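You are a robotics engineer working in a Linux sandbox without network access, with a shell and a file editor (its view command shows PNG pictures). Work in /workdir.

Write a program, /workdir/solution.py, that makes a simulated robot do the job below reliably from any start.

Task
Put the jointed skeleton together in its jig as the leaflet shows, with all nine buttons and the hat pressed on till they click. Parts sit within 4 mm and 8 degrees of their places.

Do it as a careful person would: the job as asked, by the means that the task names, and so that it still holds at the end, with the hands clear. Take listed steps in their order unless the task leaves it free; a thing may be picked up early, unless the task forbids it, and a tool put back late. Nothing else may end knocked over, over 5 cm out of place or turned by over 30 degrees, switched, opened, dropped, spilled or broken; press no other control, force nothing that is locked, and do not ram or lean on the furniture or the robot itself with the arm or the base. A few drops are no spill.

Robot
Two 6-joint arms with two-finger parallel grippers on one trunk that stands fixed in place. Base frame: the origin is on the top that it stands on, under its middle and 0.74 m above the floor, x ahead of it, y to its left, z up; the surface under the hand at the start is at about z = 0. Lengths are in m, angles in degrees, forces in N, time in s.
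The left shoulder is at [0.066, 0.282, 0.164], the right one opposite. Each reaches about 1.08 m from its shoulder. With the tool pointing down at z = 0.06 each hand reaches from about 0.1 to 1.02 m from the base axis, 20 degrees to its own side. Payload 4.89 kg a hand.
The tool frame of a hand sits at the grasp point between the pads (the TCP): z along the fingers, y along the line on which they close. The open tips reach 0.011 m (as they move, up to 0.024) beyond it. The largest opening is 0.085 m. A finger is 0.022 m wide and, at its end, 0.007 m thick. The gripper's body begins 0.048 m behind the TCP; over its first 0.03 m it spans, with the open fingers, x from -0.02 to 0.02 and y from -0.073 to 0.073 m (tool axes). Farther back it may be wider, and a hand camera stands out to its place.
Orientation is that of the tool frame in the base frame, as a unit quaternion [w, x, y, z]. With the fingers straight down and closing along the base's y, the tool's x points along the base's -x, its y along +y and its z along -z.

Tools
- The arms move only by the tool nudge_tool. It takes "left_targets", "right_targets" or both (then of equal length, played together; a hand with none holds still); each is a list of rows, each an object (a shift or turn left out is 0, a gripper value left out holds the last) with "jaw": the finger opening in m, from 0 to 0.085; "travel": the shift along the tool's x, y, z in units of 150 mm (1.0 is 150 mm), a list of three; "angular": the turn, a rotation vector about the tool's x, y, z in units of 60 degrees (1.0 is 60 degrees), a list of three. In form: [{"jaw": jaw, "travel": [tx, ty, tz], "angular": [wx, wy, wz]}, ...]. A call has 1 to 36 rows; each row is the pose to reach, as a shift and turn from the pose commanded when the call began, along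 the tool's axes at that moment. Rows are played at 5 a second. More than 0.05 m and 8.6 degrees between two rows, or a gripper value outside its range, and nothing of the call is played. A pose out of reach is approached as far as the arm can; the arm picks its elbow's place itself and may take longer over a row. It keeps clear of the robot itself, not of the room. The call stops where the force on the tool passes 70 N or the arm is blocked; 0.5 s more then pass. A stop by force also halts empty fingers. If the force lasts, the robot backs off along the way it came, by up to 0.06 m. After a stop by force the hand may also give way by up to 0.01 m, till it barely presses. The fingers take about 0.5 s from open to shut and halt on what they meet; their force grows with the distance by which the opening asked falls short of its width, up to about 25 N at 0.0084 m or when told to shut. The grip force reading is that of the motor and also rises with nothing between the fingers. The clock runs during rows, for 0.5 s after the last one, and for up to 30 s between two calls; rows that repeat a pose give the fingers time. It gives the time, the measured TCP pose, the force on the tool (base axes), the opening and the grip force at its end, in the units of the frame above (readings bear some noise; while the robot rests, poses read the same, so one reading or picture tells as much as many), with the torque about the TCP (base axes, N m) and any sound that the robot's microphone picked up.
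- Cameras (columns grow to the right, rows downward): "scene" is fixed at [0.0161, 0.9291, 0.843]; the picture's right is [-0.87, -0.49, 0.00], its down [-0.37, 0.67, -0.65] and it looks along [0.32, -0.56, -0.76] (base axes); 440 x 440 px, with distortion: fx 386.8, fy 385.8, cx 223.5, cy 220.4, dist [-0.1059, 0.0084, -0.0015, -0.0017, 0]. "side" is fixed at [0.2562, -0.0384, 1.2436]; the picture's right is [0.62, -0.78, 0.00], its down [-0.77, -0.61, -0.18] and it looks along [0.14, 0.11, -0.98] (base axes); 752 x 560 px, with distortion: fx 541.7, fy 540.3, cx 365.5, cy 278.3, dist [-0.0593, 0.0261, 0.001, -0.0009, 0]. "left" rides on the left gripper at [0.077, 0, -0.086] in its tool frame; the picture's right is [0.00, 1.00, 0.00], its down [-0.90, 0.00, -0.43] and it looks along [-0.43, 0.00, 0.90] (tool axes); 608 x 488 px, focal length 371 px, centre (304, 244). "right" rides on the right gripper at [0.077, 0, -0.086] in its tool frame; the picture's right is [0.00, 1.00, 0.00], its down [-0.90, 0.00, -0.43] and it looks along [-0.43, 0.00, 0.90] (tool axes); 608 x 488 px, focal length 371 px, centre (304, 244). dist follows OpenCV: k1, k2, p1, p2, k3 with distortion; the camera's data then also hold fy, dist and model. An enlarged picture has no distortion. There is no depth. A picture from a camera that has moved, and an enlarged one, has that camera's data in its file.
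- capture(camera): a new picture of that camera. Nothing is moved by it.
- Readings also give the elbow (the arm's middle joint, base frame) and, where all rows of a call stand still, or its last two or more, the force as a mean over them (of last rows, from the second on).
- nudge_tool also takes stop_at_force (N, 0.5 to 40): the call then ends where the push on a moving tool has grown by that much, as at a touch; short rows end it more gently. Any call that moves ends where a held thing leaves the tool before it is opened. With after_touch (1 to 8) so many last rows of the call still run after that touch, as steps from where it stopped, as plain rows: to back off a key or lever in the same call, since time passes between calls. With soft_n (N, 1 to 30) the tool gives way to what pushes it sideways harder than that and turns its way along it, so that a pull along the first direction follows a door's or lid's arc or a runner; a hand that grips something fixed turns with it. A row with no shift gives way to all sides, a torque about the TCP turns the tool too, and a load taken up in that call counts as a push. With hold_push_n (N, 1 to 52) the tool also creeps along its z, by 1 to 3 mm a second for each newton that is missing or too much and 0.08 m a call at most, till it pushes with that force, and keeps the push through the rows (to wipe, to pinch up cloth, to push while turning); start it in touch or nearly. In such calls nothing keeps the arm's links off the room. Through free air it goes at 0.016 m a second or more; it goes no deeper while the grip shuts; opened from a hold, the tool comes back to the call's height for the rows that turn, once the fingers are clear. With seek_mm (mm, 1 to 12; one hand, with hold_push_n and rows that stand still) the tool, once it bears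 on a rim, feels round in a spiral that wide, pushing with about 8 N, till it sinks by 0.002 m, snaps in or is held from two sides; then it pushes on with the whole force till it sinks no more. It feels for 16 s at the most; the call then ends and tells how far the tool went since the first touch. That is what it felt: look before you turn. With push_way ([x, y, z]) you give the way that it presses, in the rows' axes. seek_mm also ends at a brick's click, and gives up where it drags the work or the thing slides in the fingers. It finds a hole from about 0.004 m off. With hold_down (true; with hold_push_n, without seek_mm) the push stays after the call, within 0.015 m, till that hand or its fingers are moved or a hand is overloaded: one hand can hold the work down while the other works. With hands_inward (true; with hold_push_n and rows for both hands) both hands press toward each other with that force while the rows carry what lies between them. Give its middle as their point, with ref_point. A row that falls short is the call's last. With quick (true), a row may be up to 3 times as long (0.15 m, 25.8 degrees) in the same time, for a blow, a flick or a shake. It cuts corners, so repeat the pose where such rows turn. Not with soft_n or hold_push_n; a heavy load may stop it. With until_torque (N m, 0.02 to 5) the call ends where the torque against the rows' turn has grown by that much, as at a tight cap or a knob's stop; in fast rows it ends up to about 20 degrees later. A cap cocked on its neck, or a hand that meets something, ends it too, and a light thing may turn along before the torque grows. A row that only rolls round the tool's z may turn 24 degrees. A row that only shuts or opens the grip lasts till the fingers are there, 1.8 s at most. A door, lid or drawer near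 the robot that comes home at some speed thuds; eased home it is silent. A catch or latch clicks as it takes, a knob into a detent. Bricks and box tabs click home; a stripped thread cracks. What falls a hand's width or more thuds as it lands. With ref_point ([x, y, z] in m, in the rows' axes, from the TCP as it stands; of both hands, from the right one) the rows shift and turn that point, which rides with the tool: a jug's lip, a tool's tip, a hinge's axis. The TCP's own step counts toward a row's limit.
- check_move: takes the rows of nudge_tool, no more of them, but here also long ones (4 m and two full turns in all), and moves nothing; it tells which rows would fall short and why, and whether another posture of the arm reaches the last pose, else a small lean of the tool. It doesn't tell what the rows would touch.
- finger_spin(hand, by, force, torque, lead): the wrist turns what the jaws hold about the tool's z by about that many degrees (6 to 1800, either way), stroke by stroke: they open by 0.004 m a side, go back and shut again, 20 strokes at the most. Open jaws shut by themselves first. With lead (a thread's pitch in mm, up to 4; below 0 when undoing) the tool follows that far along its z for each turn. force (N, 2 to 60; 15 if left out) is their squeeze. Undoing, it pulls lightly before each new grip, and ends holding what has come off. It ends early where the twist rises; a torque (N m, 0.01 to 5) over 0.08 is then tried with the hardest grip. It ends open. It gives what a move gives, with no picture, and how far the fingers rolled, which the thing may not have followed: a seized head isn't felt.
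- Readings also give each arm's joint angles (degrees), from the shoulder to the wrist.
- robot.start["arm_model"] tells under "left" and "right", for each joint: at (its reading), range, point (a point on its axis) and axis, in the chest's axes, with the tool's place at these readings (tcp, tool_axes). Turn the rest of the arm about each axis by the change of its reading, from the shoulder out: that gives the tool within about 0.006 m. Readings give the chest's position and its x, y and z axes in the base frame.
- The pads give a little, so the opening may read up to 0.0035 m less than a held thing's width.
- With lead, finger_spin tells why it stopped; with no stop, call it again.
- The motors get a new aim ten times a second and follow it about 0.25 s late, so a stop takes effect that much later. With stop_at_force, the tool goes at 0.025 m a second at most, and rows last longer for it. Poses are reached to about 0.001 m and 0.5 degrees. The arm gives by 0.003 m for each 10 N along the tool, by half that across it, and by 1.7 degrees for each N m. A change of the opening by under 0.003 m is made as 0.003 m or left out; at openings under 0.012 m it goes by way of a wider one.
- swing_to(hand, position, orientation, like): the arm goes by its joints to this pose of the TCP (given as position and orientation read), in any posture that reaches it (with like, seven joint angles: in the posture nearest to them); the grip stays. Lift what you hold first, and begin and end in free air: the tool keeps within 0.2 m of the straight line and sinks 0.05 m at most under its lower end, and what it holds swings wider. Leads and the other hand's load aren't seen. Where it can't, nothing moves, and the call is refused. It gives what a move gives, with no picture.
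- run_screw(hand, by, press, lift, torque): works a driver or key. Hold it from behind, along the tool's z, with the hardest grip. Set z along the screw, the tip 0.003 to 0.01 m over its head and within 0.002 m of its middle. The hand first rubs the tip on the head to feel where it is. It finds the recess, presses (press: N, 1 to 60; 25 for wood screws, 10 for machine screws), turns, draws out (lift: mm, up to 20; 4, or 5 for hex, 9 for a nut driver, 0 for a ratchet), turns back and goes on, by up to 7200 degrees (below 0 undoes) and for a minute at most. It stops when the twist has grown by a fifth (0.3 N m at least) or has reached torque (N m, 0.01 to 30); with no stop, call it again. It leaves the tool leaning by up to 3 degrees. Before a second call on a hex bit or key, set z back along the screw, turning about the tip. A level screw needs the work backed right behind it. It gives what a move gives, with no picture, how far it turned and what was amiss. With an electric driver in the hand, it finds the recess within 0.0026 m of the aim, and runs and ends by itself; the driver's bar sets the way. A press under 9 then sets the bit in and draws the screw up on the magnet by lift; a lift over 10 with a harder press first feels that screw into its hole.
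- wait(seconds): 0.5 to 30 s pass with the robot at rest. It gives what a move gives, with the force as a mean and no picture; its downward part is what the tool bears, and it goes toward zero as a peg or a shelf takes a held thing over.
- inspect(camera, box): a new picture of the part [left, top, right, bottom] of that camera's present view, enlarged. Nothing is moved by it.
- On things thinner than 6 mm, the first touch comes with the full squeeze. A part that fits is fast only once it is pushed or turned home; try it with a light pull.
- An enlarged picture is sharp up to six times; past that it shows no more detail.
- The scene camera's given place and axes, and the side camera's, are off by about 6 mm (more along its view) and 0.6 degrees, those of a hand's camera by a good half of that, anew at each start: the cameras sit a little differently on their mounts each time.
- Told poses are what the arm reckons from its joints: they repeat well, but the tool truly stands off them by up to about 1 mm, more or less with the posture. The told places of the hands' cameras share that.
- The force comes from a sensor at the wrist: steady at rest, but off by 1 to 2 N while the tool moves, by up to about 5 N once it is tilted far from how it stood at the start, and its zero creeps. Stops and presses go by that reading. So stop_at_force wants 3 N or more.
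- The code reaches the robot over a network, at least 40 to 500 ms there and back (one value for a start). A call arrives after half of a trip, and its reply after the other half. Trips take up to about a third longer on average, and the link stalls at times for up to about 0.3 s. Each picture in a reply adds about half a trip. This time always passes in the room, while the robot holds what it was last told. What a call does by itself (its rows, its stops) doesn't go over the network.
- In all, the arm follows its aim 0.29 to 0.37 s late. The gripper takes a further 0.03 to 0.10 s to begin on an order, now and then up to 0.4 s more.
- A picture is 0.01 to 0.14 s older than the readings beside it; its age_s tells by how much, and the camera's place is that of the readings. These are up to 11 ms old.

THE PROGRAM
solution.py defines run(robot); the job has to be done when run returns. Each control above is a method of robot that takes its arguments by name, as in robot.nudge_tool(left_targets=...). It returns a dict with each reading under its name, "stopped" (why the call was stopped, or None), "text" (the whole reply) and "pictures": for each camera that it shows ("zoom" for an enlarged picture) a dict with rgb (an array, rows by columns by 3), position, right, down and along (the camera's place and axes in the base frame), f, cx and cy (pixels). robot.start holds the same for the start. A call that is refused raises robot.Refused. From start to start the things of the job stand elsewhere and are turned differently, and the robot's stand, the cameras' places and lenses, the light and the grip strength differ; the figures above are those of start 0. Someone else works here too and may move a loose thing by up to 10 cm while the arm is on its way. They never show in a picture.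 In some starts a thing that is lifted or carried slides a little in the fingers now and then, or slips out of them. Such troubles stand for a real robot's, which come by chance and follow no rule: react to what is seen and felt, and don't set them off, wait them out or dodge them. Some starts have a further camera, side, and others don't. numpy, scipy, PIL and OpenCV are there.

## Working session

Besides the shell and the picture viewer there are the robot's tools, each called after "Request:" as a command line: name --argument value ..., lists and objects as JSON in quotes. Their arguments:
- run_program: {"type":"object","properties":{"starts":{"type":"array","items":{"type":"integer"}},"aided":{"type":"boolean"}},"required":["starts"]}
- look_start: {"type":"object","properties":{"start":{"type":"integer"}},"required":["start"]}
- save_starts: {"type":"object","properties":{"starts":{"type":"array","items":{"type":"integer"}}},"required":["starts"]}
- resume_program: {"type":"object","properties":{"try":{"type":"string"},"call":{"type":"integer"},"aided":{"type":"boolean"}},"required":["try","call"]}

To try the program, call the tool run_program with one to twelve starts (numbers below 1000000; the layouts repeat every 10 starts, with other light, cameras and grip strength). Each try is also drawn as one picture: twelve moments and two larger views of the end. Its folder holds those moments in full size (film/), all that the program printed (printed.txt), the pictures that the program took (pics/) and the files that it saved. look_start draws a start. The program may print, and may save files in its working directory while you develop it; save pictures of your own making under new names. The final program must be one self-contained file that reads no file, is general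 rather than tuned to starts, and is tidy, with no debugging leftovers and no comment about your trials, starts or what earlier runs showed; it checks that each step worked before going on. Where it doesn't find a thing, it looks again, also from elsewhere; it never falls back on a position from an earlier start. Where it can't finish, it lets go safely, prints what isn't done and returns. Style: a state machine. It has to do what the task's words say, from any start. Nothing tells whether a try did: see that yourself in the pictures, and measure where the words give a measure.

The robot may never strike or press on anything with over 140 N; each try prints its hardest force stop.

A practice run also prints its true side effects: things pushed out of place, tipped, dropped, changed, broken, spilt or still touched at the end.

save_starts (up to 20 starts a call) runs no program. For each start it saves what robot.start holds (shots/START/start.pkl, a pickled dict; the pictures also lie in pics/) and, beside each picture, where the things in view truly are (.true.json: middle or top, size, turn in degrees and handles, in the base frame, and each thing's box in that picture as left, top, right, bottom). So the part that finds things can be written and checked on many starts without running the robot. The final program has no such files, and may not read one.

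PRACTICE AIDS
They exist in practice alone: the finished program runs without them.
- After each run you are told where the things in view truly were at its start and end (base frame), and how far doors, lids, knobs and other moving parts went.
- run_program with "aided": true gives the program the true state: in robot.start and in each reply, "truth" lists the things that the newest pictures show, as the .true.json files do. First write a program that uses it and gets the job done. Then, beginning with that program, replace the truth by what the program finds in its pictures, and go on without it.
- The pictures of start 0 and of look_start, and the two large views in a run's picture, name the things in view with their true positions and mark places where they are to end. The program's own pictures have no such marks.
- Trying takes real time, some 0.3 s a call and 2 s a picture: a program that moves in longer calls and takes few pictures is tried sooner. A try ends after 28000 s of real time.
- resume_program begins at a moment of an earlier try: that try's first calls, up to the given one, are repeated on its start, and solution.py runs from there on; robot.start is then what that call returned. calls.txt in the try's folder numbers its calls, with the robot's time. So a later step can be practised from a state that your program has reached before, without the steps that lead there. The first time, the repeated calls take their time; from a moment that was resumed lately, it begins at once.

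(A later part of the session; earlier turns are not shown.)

```bash
cd /workdir; cat src/20_vision.py
```

```text
# ---------------------------------------------------------------- seeing

TABLE_AREA = np.array([(-0.06, -0.86), (0.8, 0.86)])
LEVEL = np.array([9, 9, 0.5, 1, 1, 200]) * MM          # how freely a fit may shift (m) and turn (rad) a part
LOOSE = np.array([15, 15, 8, 20, 20, 200]) * MM
ASKEW = np.array([9, 9, 6, 150, 150, 200]) * MM
SEATED = np.array([2, 2, 0.1, 0.5, 0.5, 40]) * MM


def tip_at(opening):
    """How far the fingertips reach beyond the TCP."""
    return np.interp(opening, (0.03, 0.045, 0.06, 0.085), (0.0238, 0.0218, 0.019, 0.011))


def finger_solids(opening):
    tip, inner = tip_at(opening), opening / 2 - 1.5 * MM
    pad = [(0.012, inner, tip + MM), (0.012, inner + 0.011, tip + MM), (0.012, inner + 0.017, tip - 0.016),
           (0.012, inner, tip - 0.04), (0.012, inner + 0.018, tip - 0.04)]
    link = [(0.016, inner + 0.001, tip - 0.036), (0.012, inner + 0.031, tip - 0.042), (0.02, 0.006, -0.06), (0.01, 0.07, -0.07)]
    return [np.r_[np.multiply(part, (1, side, 1)), np.multiply(part, (-1, side, 1))]
            for part in (pad, link) for side in (1, -1)]


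def camera_pose(data):
    pose = shift(*data["position"])
    pose[:3, :3] = Rotation.from_matrix(np.c_[data["right"], data["down"], data["along"]]).as_matrix()
    return pose


class Picture:
    """A picture from a hand's camera, with a mask of what the fingers and other things hide."""

    def __init__(self, data, correction):
        self.rgb = np.float32(data["rgb"])
        red, green, blue = cv2.split(self.rgb)
        self.tints = {"pale": red, "warm": red - blue, "orange": red - 0.6 * (green + blue),
                      "purple": np.log(self.rgb + 15) @ np.float32([120, -150, 30])}
        self.told = camera_pose(data)
        self.camera = self.told @ correction
        self.focal, self.centre = data["f"], np.array([data["cx"], data["cy"]]) - 0.5
        self.hidden = np.zeros(self.rgb.shape[:2], np.float32)

    def project(self, points):
        local = (points - self.camera[:3, 3]) @ self.camera[:3, :3]
        return np.float32(self.centre + self.focal * local[..., :2] / np.maximum(local[..., 2:], 5 * MM))

    def pixel_size(self, point):
        return max((point - self.camera[:3, 3]) @ self.camera[:3, 2], 0.05) / self.focal

    def sample(self, image, points):
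        return cv2.remap(image, self.project(points), None, cv2.INTER_LINEAR, borderMode=cv2.BORDER_REPLICATE)

    def shows(self, points):
        return cv2.remap(self.hidden, self.project(points), None, cv2.INTER_LINEAR, borderValue=1.0) == 0

    def behind(self, pose, solids):
        """The same picture, in which these convex solids hide what lies behind them."""
        other = copy(self)
        other.hidden = self.hidden.copy()
        for solid in solids:
            outline = cv2.convexHull(self.project(apply(pose, solid)))
            cv2.fillConvexPoly(other.hidden, np.int32(outline.round()), 1.0)
        return other

    def behind_things(self, things):
        return self.behind(np.eye(4), [apply(thing.pose, solid) for thing in things for solid in thing.shape.solids])

    def tint_for(self, shape, floor):
        """The tint in which a part stands out. On the table a button does so by its warmth, even in bright light."""
        return self.tints["warm" if shape is BUTTON and floor < PLATE / 2 else shape.tint]

    def fall(self, points, tint):
        """How steeply a tint falls off along each row of points."""
        profiles = cv2.GaussianBlur(self.sample(tint, points), (7, 3), 1.2, sigmaY=0.6)
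        return np.maximum(profiles[:, :-2] - profiles[:, 2:], 0) * self.shows(points[:, 1:-1])

    def edges(self, shape, pose, reach):
        """Looks for a shape's outline within reach of a pose. A wall that faces the camera shows two edges.

        Gives the outline points that have an edge, the normals of the planes of sight through these edges, the
        points' offsets from the planes, which of them face the camera, and how many points were in view.
        """
        rim, normals = apply(pose, shape.rim), shape.normals @ pose[:3, :3].T
        step = max(0.5 * self.pixel_size(rim.mean(0)), 0.1 * MM)
        count = int(np.ceil(reach / step)) + 3
        points = rim[:, None] + step * np.arange(-count, count + 1)[:, None] * normals[:, None]
        in_view = self.shows(points[:, count - 3:count + 4]).all(1)
        tint = self.tint_for(shape, pose[2, 3])
        fall = self.fall(points, tint)
        facing = (((self.camera[:3, 3] - rim) * normals).sum(1) > 0) & (shape.wall > 0)
        fall[facing] += self.fall(points - shape.wall * pose[:3, 2], tint)[facing]
        nearness = 1 - 0.5 * np.linspace(-1, 1, fall.shape[1]) ** 2
        best = (fall * nearness)[:, 1:-1].argmax(1) + 1
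        before, peak, after = (fall[np.arange(len(rim)), best + i] for i in (-1, 0, 1))
        offset = (best + 1 - count + np.clip((after - before) / (4 * peak - 2 * before - 2 * after + 1e-6), -1, 1)) * step
        found = in_view & (peak > max(3.0, 0.15 * np.percentile(peak, 70)))
        planes = np.cross(rim - self.camera[:3, 3], shape.tangents @ pose[:3, :3].T)
        planes /= (planes * normals).sum(1, keepdims=True)
        return rim[found], planes[found], offset[found], facing[found], in_view.sum()

    def fit(self, shape, pose, freedom=LEVEL, reach=4 * MM):
        """The thing of this shape that lies near a pose."""
        motion, match, share = align([(self, Thing(shape, pose))], freedom, reach)
        return Thing(shape, motion @ pose, match, share)

    def fit_or_askew(self, shape, pose, freedom, reach):
        """The same, but if the outline agrees much better with that of a part that lies askew, it gives that."""
        level, askew = self.fit(shape, pose, freedom, reach), self.fit(shape, pose, ASKEW, 5 * MM)
        return replace(askew, askew=True) if askew.match > max(level.match + 0.1, 0.8) else level

    def shows_face(self, thing):
        """Tells the face of a forearm from its back, by the dark line along it."""
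        u, v = np.meshgrid(np.linspace(-4, 4, 17) * MM, np.arange(-40, -20, 2) * MM)
        profile = np.median(self.sample(self.tints["pale"], apply(thing.pose, np.dstack([u, v, 0 * u + PLATE]))), 0)
        return profile.min() < 0.6 * min(profile[0], profile[-1])

    def has_colour(self, thing):
        """Tells a bone from its print on the jig, and a button from other round things, by how much yellower it is."""
        rim, normals = thing.shape.rim, thing.shape.normals
        inner, outer = (self.sample(self.rgb, apply(thing.pose, rim + way * normals)[None])[0] + 1 for way in (-3 * MM, 4 * MM))
        yellower = np.median(np.log(inner[:, 1] / inner[:, 2] * outer[:, 2] / outer[:, 1]))
        return thing.shape is HAT or yellower > (0.4 if thing.shape is BUTTON else 0.13)

    def glare(self):
        """The mask of what is too bright to show much."""
        return cv2.morphologyEx(np.uint8(self.rgb[..., 2] > 215), cv2.MORPH_OPEN, np.ones((9, 9))) * (self.hidden == 0)

    def table_edge(self):
        """How far ahead the table ends, if the picture shows that."""
        x, y = np.meshgrid(np.arange(0.62, 0.9, 2 * MM), np.arange(-0.6, 0.6, 5 * MM))
        points = np.dstack([x, y, 0 * x])
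        profiles = self.sample(self.tints["warm"], points)[self.shows(points).all(1)]
        return x[0, np.median(np.diff(profiles), 0).argmax()] if len(profiles) > 15 else None

    def search(self, shapes, floor=0.0, freedom=LEVEL, trust=0.8):
        """Finds the things of these shapes that lie at about the height of a floor."""
        cell = 2 * MM
        grid = np.stack(np.meshgrid(*(np.arange(low, high, cell) for low, high in TABLE_AREA.T)), -1)
        found = []
        for shape in shapes:
            points = np.dstack([grid, np.full(grid.shape[:2], floor + shape.height)])
            in_view = np.uint8(self.shows(points))
            left, top, width, height = cv2.boundingRect(in_view)
            if min(width, height) < 10:
                continue
            crop = np.s_[top:top + height, left:left + width]
            blur = 0.4 * cell / self.pixel_size(points[crop].mean((0, 1)))
            view = self.sample(cv2.GaussianBlur(self.tint_for(shape, floor), (0, 0), blur), points[crop])
            slope = np.dstack(np.gradient(cv2.GaussianBlur(view, (0, 0), 0.8))[::-1])
            slope *= cv2.erode(in_view[crop], np.ones((3, 3)))[..., None] / (np.linalg.norm(slope, axis=2, keepdims=True) + 4)
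            for row, column, yaw in best_matches(slope, shape, cell):
                pose = flat(*grid[crop][row, column], floor, yaw) @ shift(*-shape.middle[:2], 0)
                found.append(self.fit(shape, pose, freedom, 3 * MM + shape.radius / 30))
        return [thing for thing in found if thing.trust > trust]


def best_matches(slope, shape, cell):
    """The cells and turns at which a shape's outline agrees best with a field of edge directions."""
    size = int(shape.radius / cell) + 2
    yaws = np.arange(0, 360 / shape.symmetry, 360 / np.ceil(shape.radius / (1.2 * MM)))
    rim, normals, scores = shape.rim[shape.level] - shape.middle, shape.normals[shape.level], []
    for yaw in yaws:
        columns, rows = np.int32(apply(turn("z", yaw), rim)[:, :2].T / cell + size + 0.5)
        kernel = np.zeros((2 * size + 1, 2 * size + 1, 2), np.float32)
        np.add.at(kernel, (rows, columns), apply(turn("z", yaw), -normals)[:, :2] / len(rows))
        scores.append(sum(cv2.filter2D(slope[..., i], -1, kernel[..., i], borderType=cv2.BORDER_CONSTANT) for i in (0, 1)))
    best = np.max(scores, 0)
    peaks = np.argwhere((best > 0.33) & (best == cv2.dilate(best, np.ones((7, 7)))))
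    peaks = sorted(peaks, key=lambda peak: -best[tuple(peak)])[:KIT.get(shape, 1) + 8]
    return [(row, column, yaws[np.argmax([score[row, column] for score in scores])]) for row, column in peaks]


def align(sights, freedom, reach):
    """Moves things together until their outlines lie on the edges of their pictures.

    Gives the motion, the share of the outlines in view that then has an edge, and the share that is in view.
    """
    middle = np.mean([thing.middle for _, thing in sights], 0)
    grain = max(0.6 * sights[0][0].pixel_size(middle), 0.25 * MM)
    stiffness = np.diag(np.r_[freedom, 0.2 * grain] ** -2.0)
    motion, gone = np.eye(4), np.zeros(7)
    for reach in np.maximum(reach * np.array([1, 1, 0.6, 0.4, 0.25, 0.15, 0.15]), 1.5 * grain):
        *columns, in_view = zip(*(picture.edges(thing.shape, motion @ thing.pose, reach) for picture, thing in sights))
        points, planes, offsets, facing = (np.concatenate(column) for column in columns)
        pivot = apply(motion, middle)
        slopes = np.c_[planes, np.cross(points - pivot, planes), np.ones(len(points))]
        step = robust_step(slopes, offsets - gone[6], max(reach / 3, 0.5 * grain) * (1 + facing), stiffness, gone)
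        motion = shift(*pivot) @ twist(step) @ shift(*-pivot) @ motion
        gone += step
    matched = (np.abs(offsets - gone[6]) < 1.5 * grain).sum()
    return motion, matched / max(sum(in_view), 15), sum(in_view) / sum(len(thing.shape.rim) for _, thing in sights)


def robust_step(slopes, offsets, noise, stiffness, gone):
    """A least-squares step that gives little weight to stray edges and is held back by a prior."""
    step = np.zeros(len(gone))
    for _ in range(4):
        weights = 1 / (noise ** 2 + (offsets - slopes @ step) ** 2) / 4
        step = np.linalg.solve(slopes.T * weights @ slopes + stiffness, slopes.T * weights @ offsets - stiffness @ gone)
    return step


def distinct(things):
    """Of things that overlap, keeps the one that was seen best."""
    kept = []
    for thing in sorted(things, key=lambda thing: -thing.trust):
        near = [other for other in kept if np.linalg.norm(other.middle - thing.middle) < other.shape.radius + thing.shape.radius]
        if not any(other.overlaps(thing) for other in near):
            kept.append(thing)
    return kept


def calibrate(pictures, jig):
    """Finds how a hand's camera really sits, and the jig with it, from pictures of the jig's print."""
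    correction, jig, gone = np.eye(4), levelled(jig), np.zeros(13)
    stiffness = np.diag((np.array([5, 5, 5, 10, 10, 10, 50, 50, 0.01, 2, 2, 100, 0.1]) * MM) ** -2.0)
    for round_ in range(8):
        slopes, offsets = [], []
        middle = apply(jig, JIG.middle)
        for picture in pictures:
            picture.camera = picture.told @ correction
            seen = picture.fit(JIG, jig, LOOSE, 12 * MM).pose if round_ < 3 else jig
            points, planes, offset, *_ = picture.edges(JIG, seen, 2 * MM)
            offset += ((points - apply(jig @ inverse(seen), points)) * planes).sum(1)
            local, sights = apply(inverse(picture.camera), points), planes @ picture.camera[:3, :3]
            slopes.append(np.c_[-sights, -np.cross(local, sights), planes, np.cross(points - middle, planes), np.ones(len(points))])
            offsets.append(offset - gone[12])
        step = robust_step(np.concatenate(slopes), np.concatenate(offsets), 3 * MM if round_ < 2 else 0.4 * MM, stiffness, gone)
        correction = correction @ twist(step)
        jig = shift(*middle) @ twist(step[6:]) @ shift(*-middle) @ jig
        gone += step
    for picture in pictures:
        picture.camera = picture.told @ correction
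    return correction, jig, np.mean(np.abs(np.concatenate(offsets)) < 0.7 * MM)
```

```bash
cd /workdir; cat src/30_model.py src/40_arm.py
```

```text
# ---------------------------------------------------------------- the robot's shape

BASE = np.array([0.06, 0.42, 0.164])          # the left arm's; the right arm is its mirror image
UPPER, FORE, WRIST, ASIDE, TOOL = 0.425, 0.392, 0.1, 0.134, 0.242
HAND_BALLS = np.array(                        # x, y, z and radius in the tool's frame
    [(0, 0, z, 0.04) for z in (-0.26, -0.22, -0.18, -0.14, -0.1)]
    + [(0.082, 0, -0.099, 0.02), (-0.042, 0, -0.105, 0.018)]
    + [(0, y, z, 0.016) for y in (-0.055, 0.055) for z in (-0.085, -0.06)]
    + [(0, y, -0.035, 0.016) for y in (-0.03, 0.03)]
    + [(0, y, z, 0.011) for y in (-0.016, 0.016) for z in (-0.01, 0.014)])
FINGER_BALLS = HAND_BALLS[:, 2] > -0.02
POST = [((0, 0, 0), (0, 0, 0.02), 0.05), ((0, 0, 0), (0, 0, 0.16), 0.025),
        ((0, 0, 0.16), (-0.1, 0, 0.16), 0.04), ((-0.08, 0, 0.16), (-0.35, 0, 0.9), 0.035)]
POST = [np.array(column, float)[None] for column in zip(*POST)]
ROW_SHIFT, ROW_TURN = 0.04, 7.5
SELF_GAP, ROOM_GAP, AMPLE = 0.018, 0.004, 0.018       # the least gaps to keep, and what is ample beyond them
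RESTS = np.array([(heading, 0.33, 0.32, 0, 0, 0) for heading in (60, 105, 160)], float)


def mirror_of(side):
    return np.array([1.0, 1.0 if side == "left" else -1.0, 1.0, 1.0])


def posture_of(side, pose):
    """An arm's posture: heading, reach of the wrist, height of the TCP, and the wrist's three angles."""
    mirror = mirror_of(side)
    pose = pose * mirror * mirror[:, None]
    wrist = pose[..., :3, 3] - TOOL * pose[..., :3, 2] - BASE
    radius = np.maximum(np.hypot(wrist[..., 0], wrist[..., 1]), ASIDE + MM)
    heading = np.degrees(np.arctan2(wrist[..., 1], wrist[..., 0]) + np.arcsin(ASIDE / radius))
    angles = Rotation.from_matrix((turn("z", -heading) @ pose @ DOWN)[..., :3, :3]).as_euler("YXZ", degrees=True)
    return np.stack([wrap(heading), np.sqrt(radius ** 2 - ASIDE ** 2), pose[..., 2, 3], *angles.T], -1)


class Figure:
    """An arm in a series of postures: its tool poses, its links as capsules, and which postures exist."""

    def __init__(self, side, postures):
        heading, reach, height, pitch, roll, spin = np.atleast_2d(postures).T
        plane = turn("z", heading)
        ahead, across, up = (plane[:, :3, i] for i in range(3))
        tool = plane @ turn("y", pitch) @ turn("x", roll) @ turn("z", spin) @ DOWN
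        rise = height - TOOL * tool[:, 2, 2] - BASE[2]
        out = reach - WRIST * np.cos(np.radians(pitch))
        high = rise + WRIST * np.sin(np.radians(pitch))
        cosine = (out ** 2 + high ** 2 - UPPER ** 2 - FORE ** 2) / (2 * UPPER * FORE)
        bend = np.arccos(np.clip(cosine, -1, 1))
        lean = np.arctan2(out, high) - np.arctan2(FORE * np.sin(bend), UPPER + FORE * np.cos(bend))

        def at(along, aside, above):
            return BASE + np.reshape(along, (-1, 1)) * ahead - aside * across + np.reshape(above, (-1, 1)) * up

        elbow = UPPER * np.sin(lean), UPPER * np.cos(lean)
        centre = at(reach, ASIDE, rise)
        knuckle = at(out, ASIDE, high)
        tool[:, :3, 3] = centre + TOOL * tool[:, :3, 2]
        mirror = mirror_of(side)
        links = [(at(0, 0, -0.164), at(0, 0, -0.1), 0.075), (at(0, 0, -0.1), at(0, 0, 0.02), 0.06),
                 (at(0, 0.038, 0), at(0, 0.158, 0), 0.06), (at(0, 0.138, 0), at(elbow[0], 0.138, elbow[1]), 0.05),
                 (at(elbow[0], 0.027, elbow[1]), at(elbow[0], 0.147, elbow[1]), 0.07),
                 (at(elbow[0], 0.007, elbow[1]), at(out, 0.007, high), 0.038),
                 (at(out, -0.013, high), knuckle, 0.05), (knuckle - 0.2 * (centre - knuckle), centre, 0.04),
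                 (centre, tool[:, :3, 3] - 0.07 * tool[:, :3, 2], 0.07)]
        self.starts = np.stack([link[0] for link in links], 1) * mirror[:3]
        self.ends = np.stack([link[1] for link in links], 1) * mirror[:3]
        self.radii = np.array([link[2] for link in links])
        self.tool = tool * mirror * mirror[:, None]
        bend, lean = np.degrees(bend), np.degrees(lean)
        self.possible = ((bend > 25) & (bend < 162) & (np.abs(lean) < 93) & (np.abs(heading) < 168)
                         & (np.abs(spin) < 171) & (np.abs(roll) < 65) & (lean + bend - pitch < 268))

    def link_balls(self, link, count):
        steps = np.linspace(0, 1, count)[:, None]
        start, end = self.starts[:, link, None], self.ends[:, link, None]
        return start + steps * (end - start), np.full(count, self.radii[link])

    def tool_balls(self, balls):
        return balls[:, :3] @ self.tool[:, :3, :3].transpose(0, 2, 1) + self.tool[:, None, :3, 3], balls[:, 3]


def gap_between(balls, starts, ends, radii):
    """Least gap between balls and capsules, for each posture."""
    centres, sizes = balls
    gaps = segment_distance(centres[:, :, None], starts[:, None], ends[:, None]) - sizes[:, None] - radii
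    return gaps.min((1, 2))


def join(*groups):
    return np.concatenate([group[0] for group in groups], 1), np.concatenate([group[1] for group in groups])


class Room:
    """Tells how much room an arm has, and finds ways for it."""

    def __init__(self):
        self.leaflet = None
        self.wall = 0.7                       # how far ahead there is room

    def furniture_gap(self, balls):
        centres, sizes = balls
        x, y, z = np.moveaxis(apply(shift(-0.46, 0, 0) if self.leaflet is None else inverse(self.leaflet), centres), -1, 0)
        beside = -1.0 if self.leaflet is None else np.abs(y) - LEAFLET_WIDTH / 2
        ahead = z * np.cos(np.radians(LEAFLET_SLOPE)) - x * np.sin(np.radians(LEAFLET_SLOPE))
        above = z - LEAFLET_HEIGHT * np.sin(np.radians(LEAFLET_SLOPE))
        return (np.minimum(np.maximum(np.maximum(ahead, beside), above), self.wall - centres[..., 0]) - sizes).min(1)

    def clearance(self, side, postures, idle, load=None):
        """The room to spare in each posture, while the other arm stands in the posture idle; below 0 won't do."""
        arm, other = Figure(side, postures), Figure(opposite(side), idle)
        hand = arm.tool_balls(HAND_BALLS)
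        wrist = join(hand, arm.link_balls(6, 3), arm.link_balls(7, 2))
        whole = join(wrist, arm.link_balls(3, 6), arm.link_balls(4, 3), arm.link_balls(5, 7))
        gaps = [gap_between(wrist, arm.starts[:, :4], arm.ends[:, :4], arm.radii[:4]) - SELF_GAP,
                gap_between(whole, *POST) - SELF_GAP,
                gap_between(whole, other.starts, other.ends, other.radii) - SELF_GAP,
                self.furniture_gap(whole) - ROOM_GAP,
                (hand[0][..., 2] - hand[1])[:, ~FINGER_BALLS].min(1) - PEG_TOP]
        if load is not None:
            balls = arm.tool_balls(load)
            gaps += [self.furniture_gap(balls), gap_between(balls, *POST)]
            gaps += [gap_between(balls, figure.starts[:, :4], figure.ends[:, :4], arm.radii[:4]) for figure in (arm, other)]
        return np.where(arm.possible, np.min(gaps, 0), -1.0)

    def routes(self, side, start, goal, idle, load=None):
        """Series of tool poses that lead from one posture to another; first those that are low, short and roomy."""
        direct = leg(side, start, goal)
        if self.clearance(side, direct, idle, load).min() > AMPLE:
            yield Figure(side, direct).tool
        ways = [direct]
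        for height in (0, 0.2, 0.36):
            for reach in (None, 0.3, 0.4, 0.5):
                vias = [np.r_[end[0], reach or end[1], max(height, end[2]), end[3:]] for end in (start, goal)]
                for corners in ([start, *vias, goal], [start, vias[0], goal], [start, vias[1], goal]):
                    ways.append(np.concatenate([leg(side, a, b) for a, b in zip(corners, corners[1:])]))
        least = min(self.clearance(side, np.array([start, goal]), idle, load).min(), 0) - 2 * MM
        costs = []
        for postures in ways:
            spare = self.clearance(side, postures, idle, load)
            tight = np.maximum(1 - spare / AMPLE, 0)
            costs.append(len(postures) + 8 * (tight ** 2).sum() + 30 * postures[:, 2].max() if spare.min() > least else np.inf)
        for index in np.argsort(costs)[:12]:
            if costs[index] < np.inf:
                yield Figure(side, ways[index]).tool


def opposite(side):
    return "right" if side == "left" else "left"


def leg(side, start, goal):
    """Postures after start up to goal, a row apart."""
    tool = Figure(side, np.linspace(start, goal, 9)).tool
    strides = np.linalg.norm(np.diff(tool[:, :3, 3], axis=0), axis=1) / ROW_SHIFT
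    turns = Rotation.from_matrix(tool[1:, :3, :3] @ tool[:-1, :3, :3].transpose(0, 2, 1)).magnitude() / np.radians(ROW_TURN)
    return np.linspace(start, goal, int(8 * max(strides.max(), turns.max())) + 2)[1:]


# ---------------------------------------------------------------- moving an arm

class Setback(Exception):
    """Something didn't go as planned."""


def deeper(tool, depth):
    """A tool pose moved along the fingers."""
    return tool @ shift(0, 0, depth)


class Arm:
    def __init__(self, robot, side):
        self.robot, self.side = robot, side
        self.clicked = False
        self.read(robot.start)
        self.aim = self.pose                              # the pose that the arm was last told
        self.lens = robot.start["pictures"][side]
        self.mount = inverse(self.pose) @ camera_pose(self.lens)
        self.correction = np.eye(4)                       # from the camera's told pose to its true one

    def read(self, reply):
        w, *axis = reply[f"{self.side}_orientation"]
        self.pose = shift(*reply[f"{self.side}_position"])
        self.pose[:3, :3] = Rotation.from_quat([*axis, w]).as_matrix()
        self.opening = reply[f"{self.side}_width"]
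        self.clicked |= any(sound in str(reply.get("heard")) for sound in ("snap", "click"))

    @property
    def posture(self):
        return posture_of(self.side, self.aim)

    def targets(self, poses, jaw=None):
        """Tool poses as the rows of a call."""
        rows, last = [], np.zeros(3)
        for pose in poses:
            step = untwist(inverse(self.aim) @ pose)
            angles = np.degrees(step[3:])
            if np.linalg.norm(angles - last) > 180:
                angles *= 1 - 360 / np.linalg.norm(angles)
            rows.append({"travel": (step[:3] / 0.15).tolist(), "angular": (angles / 60).tolist()})
            last = angles
        if jaw is not None:
            rows[0]["jaw"] = float(jaw)
        return {f"{self.side}_targets": rows}

    def allows(self, poses):
        """Asks the robot whether the arm can go through these tool poses."""
        picks = np.unique(np.linspace(0, len(poses) - 1, 36).round().astype(int))
        return "fall short" not in self.robot.check_move(**self.targets([poses[i] for i in picks]))["text"]

    def play(self, poses, jaw=None, **options):
        """Goes through tool poses. Gives the reason if the robot stopped on the way, else None."""
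        for first in range(0, len(poses), 20):
            batch = poses[first:first + 20]
            reply = self.robot.nudge_tool(**self.targets(batch, jaw), **options)
            self.read(reply)
            self.aim = self.pose if reply["stopped"] else batch[-1]
            if reply["stopped"]:
                return reply["stopped"]
        return None

    def follow(self, poses, jaw=None):
        """Goes through tool poses in free air, and comes to rest."""
        stopped = self.play([*poses, poses[-1]], jaw)
        error = np.linalg.norm((self.pose - poses[-1])[:3, 3])
        if error > 3 * MM or angle_between(self.pose, poses[-1]) > 2:
            self.aim = self.pose
        if stopped or error > 15 * MM:
            raise Setback(stopped or f"the {self.side} arm fell short")

    def line(self, goal, stride):
        step = untwist(inverse(self.aim) @ goal)
        count = int(max(np.linalg.norm(step[:3]) / stride, np.degrees(np.linalg.norm(step[3:])) / ROW_TURN)) + 1
        return [self.aim @ twist(step * (i + 1) / count) for i in range(count)]

    def retreat(self, height, stride=0.015):
        """Draws the hand back along its fingers until it is so much higher."""
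        self.follow(self.line(raised(self.aim, height), stride))

    def settle(self, goal):
        """Goes to a pose and takes out what the joints fall short by."""
        self.follow(self.line(goal, 0.02))
        for _ in range(3):
            error = untwist(inverse(self.pose) @ goal)
            if np.linalg.norm(error[:2]) < 0.35 * MM and np.degrees(np.linalg.norm(error[3:])) < 0.5:
                break
            self.follow([self.aim @ twist(0.85 * error)])

    def feel(self, goal, force, stride=2 * MM):
        """Goes slowly along the fingers as far as a goal, unless it meets this force, and ends barely pressing."""
        start = self.aim
        stopped = self.play(self.line(deeper(start, self.short_of(goal)), stride), stop_at_force=force)
        reached = deeper(start, (inverse(start) @ self.pose)[2, 3])
        if stopped:
            self.aim = reached
        elif self.short_of(goal) > MM:
            self.play([reached])

    def short_of(self, goal):
        """How far a tool pose still lies ahead of the fingers."""
        return (inverse(self.pose) @ goal)[2, 3]

    def grip(self, opening):
        self.play([self.aim] * 2, opening)

    def picture(self, point=None, radius=None):
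        """A picture of all that the camera sees, or an enlarged one of what lies round a point."""
        if point is None:
            return self.develop(self.robot.capture(camera=self.side)["pictures"][self.side])
        x, y, depth = apply(inverse(self.pose @ self.mount @ self.correction), point)
        focal = self.lens["f"] / depth
        return self.enlarge(self.lens["cx"] + focal * x, self.lens["cy"] + focal * y, focal * radius)

    def enlarge(self, column, row, radius):
        size = np.array(self.lens["rgb"].shape[1::-1])
        half = size / 2 * np.clip(2 * radius / size[1], 0.2, 1)
        middle = np.clip((column, row), half, size - half)
        box = [int(value) for value in np.r_[middle - half, middle + half].round()]
        return self.develop(self.robot.inspect(camera=self.side, box=box)["pictures"]["zoom"])

    def develop(self, data):
        return Picture(data, self.correction).behind(self.pose, finger_solids(self.opening))


def raised(tool, height):
    """Tool poses drawn back along the fingers until they are so much higher."""
    tool = tool.copy()
    tool[..., :3, 3] += height * tool[..., :3, 2] / tool[..., 2:3, 2]
    return tool
```

```bash
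cd /workdir; cat src/50_grips.py src/55_table.py dev/debug.py
```

```text
# ---------------------------------------------------------------- ways to hold the parts

PLAY = 3.5 * MM                                           # between a part and each open finger


@dataclass(eq=False)
class Grip:
    hold: np.ndarray                                      # the tool's pose in the part's frame
    width: float
    direct: bool                                          # the part need not be taken anew for what comes next
    cost: float

    @property
    def opening(self):
        return self.width + 2 * PLAY

    @property
    def fingers(self):
        """Points on the ends of the open fingers, in the part's frame."""
        tip, inner = tip_at(self.opening), self.opening / 2
        return apply(self.hold, [(x, side * (inner + out), tip - up) for x in (-0.011, 0, 0.011) for side in (1, -1)
                                 for out, up in ((0, 0), (0.007, 0), (0.012, 0.005), (0.014, 0.018))])


def grips_at(u, v, directions, width, direct=False, height=1.5, cost=0.0):
    """Grips that pinch a part at a place of its drawing, upright or, to get it out of a corner, leaning."""
    grips = []
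    for direction in directions:
        for yaw in (direction - 90, direction + 90):
            for lean in (0, -15, 15, -30, 30, -45, 45):
                corner = 0.011 * np.sin(np.radians(abs(lean)))
                pinch = -0.011 * np.sign(lean) * min(abs(lean) / 40, 0.9)
                hold = flat(u * MM, v * MM, height * MM + corner - abs(pinch) * corner / 0.011, yaw) @ turn("y", lean) @ DOWN
                hold = hold @ shift(-pinch, 0, -tip_at(width * MM))
                grips.append(Grip(hold, width * MM, direct and not lean, cost + abs(lean) / 10))
    return grips


def peg_grips(shape):
    return [grip for peg in shape.pegs for grip in grips_at(*peg[:2] / MM, range(0, 180, 30), 6, height=9.5, cost=4)]


def link_grips(half):
    shaft = grips_at(0, 0, [0], 13.7, True) + [grip for v in (9, -9) for grip in grips_at(0, v, [0], 13.7, cost=1)]
    return shaft + [grip for end in (1, -1) for direction in (0, 28, -28)
                    for grip in grips_at(-7 * end * np.sin(np.radians(direction)), end * (half + 7 * np.cos(np.radians(direction))),
                                         [direction], 22, cost=3)]


GRIPS = {
    RIB_CAGE: grips_at(0, -97, [0], 16, True) + peg_grips(RIB_CAGE),
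    FOREARM: grips_at(0, -24.5, [0], 13.6, True) + grips_at(0, -36, [0], 13.6, cost=1) + peg_grips(FOREARM),
    UPPER_ARM: link_grips(33),
    THIGH: link_grips(41),
    SKULL: grips_at(0, 0, [0], 22, True) + grips_at(0, 46, [0, 26, -26], 54, cost=1),
    HAT: grips_at(0, 12, [90], 36.2, True) + grips_at(0, 19, [0], 33.5, cost=2),
    BUTTON: grips_at(0, 0, range(0, 180, 15), 16, True, height=3),
}
GRIPS.update({shin: grips_at(0, -28, [0], 13.6, True) + grips_at(0, -44, [0], 13.6, cost=1) + peg_grips(shin)
              for shin in (LEFT_SHIN, RIGHT_SHIN)})
GRIPS.update({back: [replace(grip, direct=grip.hold[1, 2] < -0.6 and grip.hold[2, 0] < 0) for grip in GRIPS[bone] if grip.width > 0.01]
              for bone, back in BACKS.items()})           # to be turned over, it is held leaning far towards its peg


# ---------------------------------------------------------------- what lies on the table

class Table:
    """What is known of the jig, the parts that lie about and the parts that are fitted."""

    def __init__(self):
        self.jig = None
        self.loose = []
        self.fitted = {}                                  # by their steps
        self.vacated = []                                 # parts as they lay before they were taken
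        self.extent = np.zeros(len(COMPASS))              # how far the table is known to reach, in each direction

    @property
    def plate(self):
        return Thing(JIG_PLATE, self.jig)

    def lying(self, shape):
        return [thing for thing in self.loose if thing.shape in (shape, BACKS.get(shape))]

    @property
    def complete(self):
        shapes = Counter(thing.shape for thing in [*self.loose, *self.fitted.values()])
        return all(shapes[shape] >= count for shape, count in KIT.items())

    def note(self, picture, shapes=KIT):
        """Adds the things that a picture shows lying flat on the table."""
        found = picture.behind_things(self.fitted.values()).search(shapes)
        self.loose = distinct([thing for thing in found if self.plate.gap(thing.outline).min() > -4 * MM] + self.loose)
        for thing in (self.plate, *self.loose):
            self.extent = np.maximum(self.extent, thing.extent)

    def note_stray(self, picture, shape):
        """Adds a part that has come to lie on the jig, askew on something else, or upside down."""
        alike = [thing for thing in self.loose if thing.shape.tint == shape.tint or thing.shape is HAT]
        picture = picture.behind_things([*self.fitted.values(), *alike])
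        shapes = [shape, BACKS[shape]] if shape in BACKS else [shape]
        found = [thing for floor in (0.005, 0.015, 0.025) for thing in picture.search(shapes, floor, ASKEW, 0.7)
                 if -3 * MM < thing.middle[2] - shape.height < 0.04 and picture.has_colour(thing)]
        self.loose += [replace(thing, askew=True) for thing in distinct(found)[:1]]

    def take(self, thing):
        self.loose.remove(thing)
        if not thing.askew:
            self.vacated.append(thing)

    def sights(self, picture):
        """What a picture may show of the prints and the fitted bones, each with what lies above it masked."""
        sights = []
        things = [*self.fitted.values(), *(Thing(shape, self.jig) for name, shape in PRINTS.items() if name not in self.fitted)]
        for layer in (3, 2, 1, 0):
            level = [thing for thing in things if round(thing.pose[2, 3] / PLATE) == layer]
            sights += [(picture, thing) for thing in level if layer < 3]
            picture = picture.behind_things(level)
        return sights

    def offset(self, picture):
        """Where the assembly is in a picture, as a motion from where it is noted."""
        motion, match, _ = align(self.sights(picture), np.array([1, 1, 0.4, 1, 1, 4]) * MM, 2.5 * MM)
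        return motion if match > 0.5 else np.eye(4)

    def remeasure(self, picture):
        """Notes anew just where each fitted bone lies. One that has come out of its slot counts as loose again."""
        offset = self.offset(picture)
        linked = {JOINTS[joint][0] for link in LINKS if link in self.fitted for joint in LINKS[link][1:]}
        unlinked = {self.fitted[name]: name for name in SLOTS if name not in linked}
        for masked, thing in self.sights(picture):
            seen = masked.fit_or_askew(thing.shape, offset @ thing.pose, SEATED, 2.5 * MM)
            if seen.askew and seen.trust > 0.85 and thing in unlinked:
                del self.fitted[unlinked[thing]]
                self.loose.append(seen)
            elif seen.trust > 0.7 and not seen.askew:
                thing.pose = levelled(inverse(offset) @ seen.pose, thing.pose[2, 3])

    def peg(self, joint):
        part, index = JOINTS[joint]
        return apply(self.fitted[part].pose, self.fitted[part].shape.pegs[index])[:2]

    def seats(self, step):
        """The poses, all as good as each other, in which a step's part is to end."""
        if step in SLOTS:
            return [self.jig @ SLOTS[step][1]]
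        if step in LINKS:
            upper, lower = (self.peg(joint) for joint in LINKS[step][1:])
            yaw = np.degrees(np.arctan2(*(upper - lower)[::-1]))
            return [flat(*(upper + lower) / 2, JIG_TOP + PLATE, yaw + side) for side in (90, -90)]
        if step == "skull":
            head = apply(self.jig, (0, 0.049, 0))[:2] - self.peg("neck")
            return [flat(*self.peg("neck"), JIG_TOP + PLATE, np.degrees(np.arctan2(head[1], head[0])) - 90)]
        if step == "hat":
            return [self.fitted["skull"].pose @ shift(*SKULL.pegs[0, :2], PLATE)]
        return [flat(*self.peg(step.removesuffix(" button")), JIG_TOP + 2.05 * PLATE, yaw) for yaw in range(0, 360, 30)]

    def crowding(self, thing, grips):
        """How far the open fingers stay from everything else, for each grip."""
        points = apply(thing.pose, np.array([grip.fingers for grip in grips]))
        gaps = np.minimum(points[..., 2] + 2 * MM, 0.02)
        for other in [*self.loose, *self.fitted.values(), self.plate]:
            if other is not thing and other.gap(thing.middle) < thing.shape.radius + 0.06:
                over = points[..., 2] - other.pose[2, 3] - other.shape.height
                gaps = np.minimum(gaps, np.maximum(other.gap(points), over + 2 * MM))
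        return gaps.min(1)

    def has_room(self, things, margin):
        """Those of some things at one place that lie within what is known of the table, and clear of all else."""
        middle, radius = things[0].middle, things[0].shape.radius
        others = [other for other in (self.plate, *self.loose) if other.gap(middle) < radius + margin]
        return [thing for thing in things if (thing.extent < self.extent + radius / 3).all()
                and all(other.gap(thing.outline).min() > margin for other in others)]

    def free_spots(self, shape, near):
        """For each open place on the table, the nearest first, the ways in which a part can lie there."""
        places = [(x, y) for x in np.arange(0.2, 0.62, 0.03) for y in np.arange(-0.6, 0.61, 0.03)
                  if np.hypot(x - BASE[0], abs(y) - BASE[1]) > 0.24]
        centred = shift(*-shape.middle[:2], 0) @ shape.rest
        for margin in (0.03, 0.016):
            for x, y in sorted(places, key=lambda place: np.linalg.norm(place - near[:2, 3])):
                things = [Thing(shape, flat(x, y, 0, yaw_of(near) + yaw) @ centred) for yaw in range(0, 360, 45)]
                if things := self.has_room(things, margin):
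                    yield things
        for thing in self.vacated:
            if thing.shape is shape and self.has_room([thing], 2 * MM):
                yield [replace(thing)]


# ================================================================ DEBUG LAYER
import pickle, time, traceback
np.set_printoptions(suppress=True, precision=2, linewidth=200)
_LOG=open('log.txt','w',buffering=1); _print=print
def print(*a,**k):
    own=traceback.extract_stack(limit=2)[0].name in ('call','g','align','_note','_run')
    _print(*(() if own else ('!!',f'#{_SPY.n}')),*a,**k,file=_LOG)
    if not own: _print(*a,**k)
_T0=time.time(); _N=[0]; _PICS=[]; _FITS=[]
def _p(pose): return f"({pose[0,3]*1e3:.1f},{pose[1,3]*1e3:.1f},{pose[2,3]*1e3:.1f} y{yaw_of(pose):.1f} t{min(tilt_of(pose),180-tilt_of(pose)):.1f})"
class _Spy:
    def __init__(s, r): s._r=r; s.start=r.start; s.Refused=r.Refused; s.n=0; s.clock=0
    def __getattr__(s, name):
        def call(**kw):
            if s.n>1500 or time.time()-_T0>3600: raise SystemError('debug guard')
            s.n+=1; o=getattr(s._r,name)(**kw)
            if name in ('capture','inspect'):
                _N[0]=s.n; return o
            if name=='check_move':
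                if 'every row' not in o['text']: print(f"    #{s.n} check: {len(list(kw.values())[0])} rows: {o['text'][:150]}")
                return o
            side='left' if 'left_targets' in kw or kw.get('hand')=='left' else 'right'
            opts={k:v for k,v in kw.items() if 'targets' not in k}
            extra={k:v for k,v in o.items() if k not in ('head pan, tilt','text','pictures','stopped','clock','chest position','chest axes') and not k.startswith(('left','right','stopped'))}
            if 'out of reach' in o['text']: print('    #%d'%s.n,[l for l in o['text'].split('\n') if 'out of reach' in l][0][:200])
            if opts or extra or o.get('stopped') or VERBOSE:
                st=(o.get('stopped') or ''); st='STOP' if 'as much as was asked' in st else st[:200]
                print(f"    #{s.n} {side[0]} n={len(kw.get(side+'_targets',[]))} {list(opts.values())} -> p={np.array(o.get(side+'_position'))*1e3} F={o.get(side+'_contact_force')} w={o.get(side+'_width')} {extra or ''} {st}")
            s.clock=o.get('clock'); return o
        return call
VERBOSE=False
def _wrap_state(name):
    f=getattr(Job,name)
    def g(self,*a):
        if name=='choose':
            T=self.table
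            _STATES[_SPY.n]=dict(jig=T.jig,leaflet=self.room.leaflet,wall=self.room.wall,extent=T.extent,side=self.arm.side,loose=[(t.shape.name,t.pose,t.match,t.share,t.askew) for t in T.loose],fitted={k:t.pose for k,t in T.fitted.items()},corr={k:a.correction for k,a in self.arms.items()},aim={k:a.aim for k,a in self.arms.items()},mount={k:a.mount for k,a in self.arms.items()})
            n0=_SPY.n
        r=f(self,*a)
        if name=='choose' and r==self.approach:
            p=self.plan; print(f"[{_SPY.clock}s @{n0} {time.time()-_T0:.0f}s] {self.step}: {p.arm.side} at {_p(p.thing.pose)} offers={p.offers} lean={180-tilt_of(p.grip.hold):.0f} w={p.grip.width*1e3:.0f} idle={p.idle[0]} cost={p.cost:.1f}{' ASKEW' if p.thing.askew else ''}")
        if name=='survey':
            print('survey',_SPY.clock,f'{time.time()-_T0:.0f}s','jig',_p(self.table.jig),'leaflet',_p(self.room.leaflet),'wall',self.room.wall,[(a.side,untwist(a.correction)*1e3) for a in self.arms.values()])
            print('  counts',{k.name:len(self.table.lying(k)) for k in KIT if len(self.table.lying(k))!=KIT[k]} or 'complete')
        if name in ('search','press','set_aside','recover','measure','look_nearby'): print(f'  #{_SPY.n} {name} ->',r.__name__)
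        if name=='insert': print(f'    insert done, clicked={self.arm.clicked}')
        return r
    g.__name__=name; setattr(Job,name,g)
_STATES={}
for _n in ('choose','survey','set_aside','recover','search','press','measure','look_nearby'): _wrap_state(_n)
_align=align
def align(sights,freedom,reach):
    r=_align(sights,freedom,reach); fr=traceback.extract_stack(limit=4); who=[f.name for f in fr[:-1]]
    if not {'search','calibrate','<listcomp>','note_stray'}&set(who):
        mid=np.mean([t.middle for _,t in sights],0); d=untwist(r[0]); R=_PICS[-1]['pose'][:3,:3]
        print(f"    pic#{_N[0]} {who[-2]}/{sights[0][1].shape.name if who[-1]=='fit' else 'assembly'}: d={(apply(r[0],mid)-mid)@R*1e3} rot={np.degrees(d[3:])@R} match={r[1]:.2f} share={r[2]:.2f}")
        _FITS.append((_N[0],[(next((k+' print' for k,v in PRINTS.items() if v is t.shape),t.shape.name),t.pose,r[0]@t.pose) for _,t in sights]))
    return r
_dev=Arm.develop
def _develop(self,data):
    _PICS.append(dict(n=_N[0],side=self.side,pose=self.pose,opening=self.opening,corr=self.correction,data={k:v for k,v in data.items() if k!='rgb'})); return _dev(self,data)
Arm.develop=_develop
_feel=Arm.feel
def _note(self,goal,force,*a):
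    _feel(self,goal,force,*a); print(f"       short {self.short_of(goal)*1e3:.1f} side {(inverse(self.pose)@goal)[:2,3]*1e3}")
Arm.feel=_note
_PREPARE=None
def run(robot): _run(robot)
def _run(robot):
    global _SPY
    _SPY=_Spy(robot)
    try: (_PREPARE(_SPY) if _PREPARE else Job(_SPY)).run()
    finally:
        print('END clock',_SPY.clock,'calls',_SPY.n,'pics',len(_PICS),f'{time.time()-_T0:.0f}s')
        pickle.dump(dict(states=_STATES,pics=_PICS,fits=_FITS),open('log.pkl','wb'))
```

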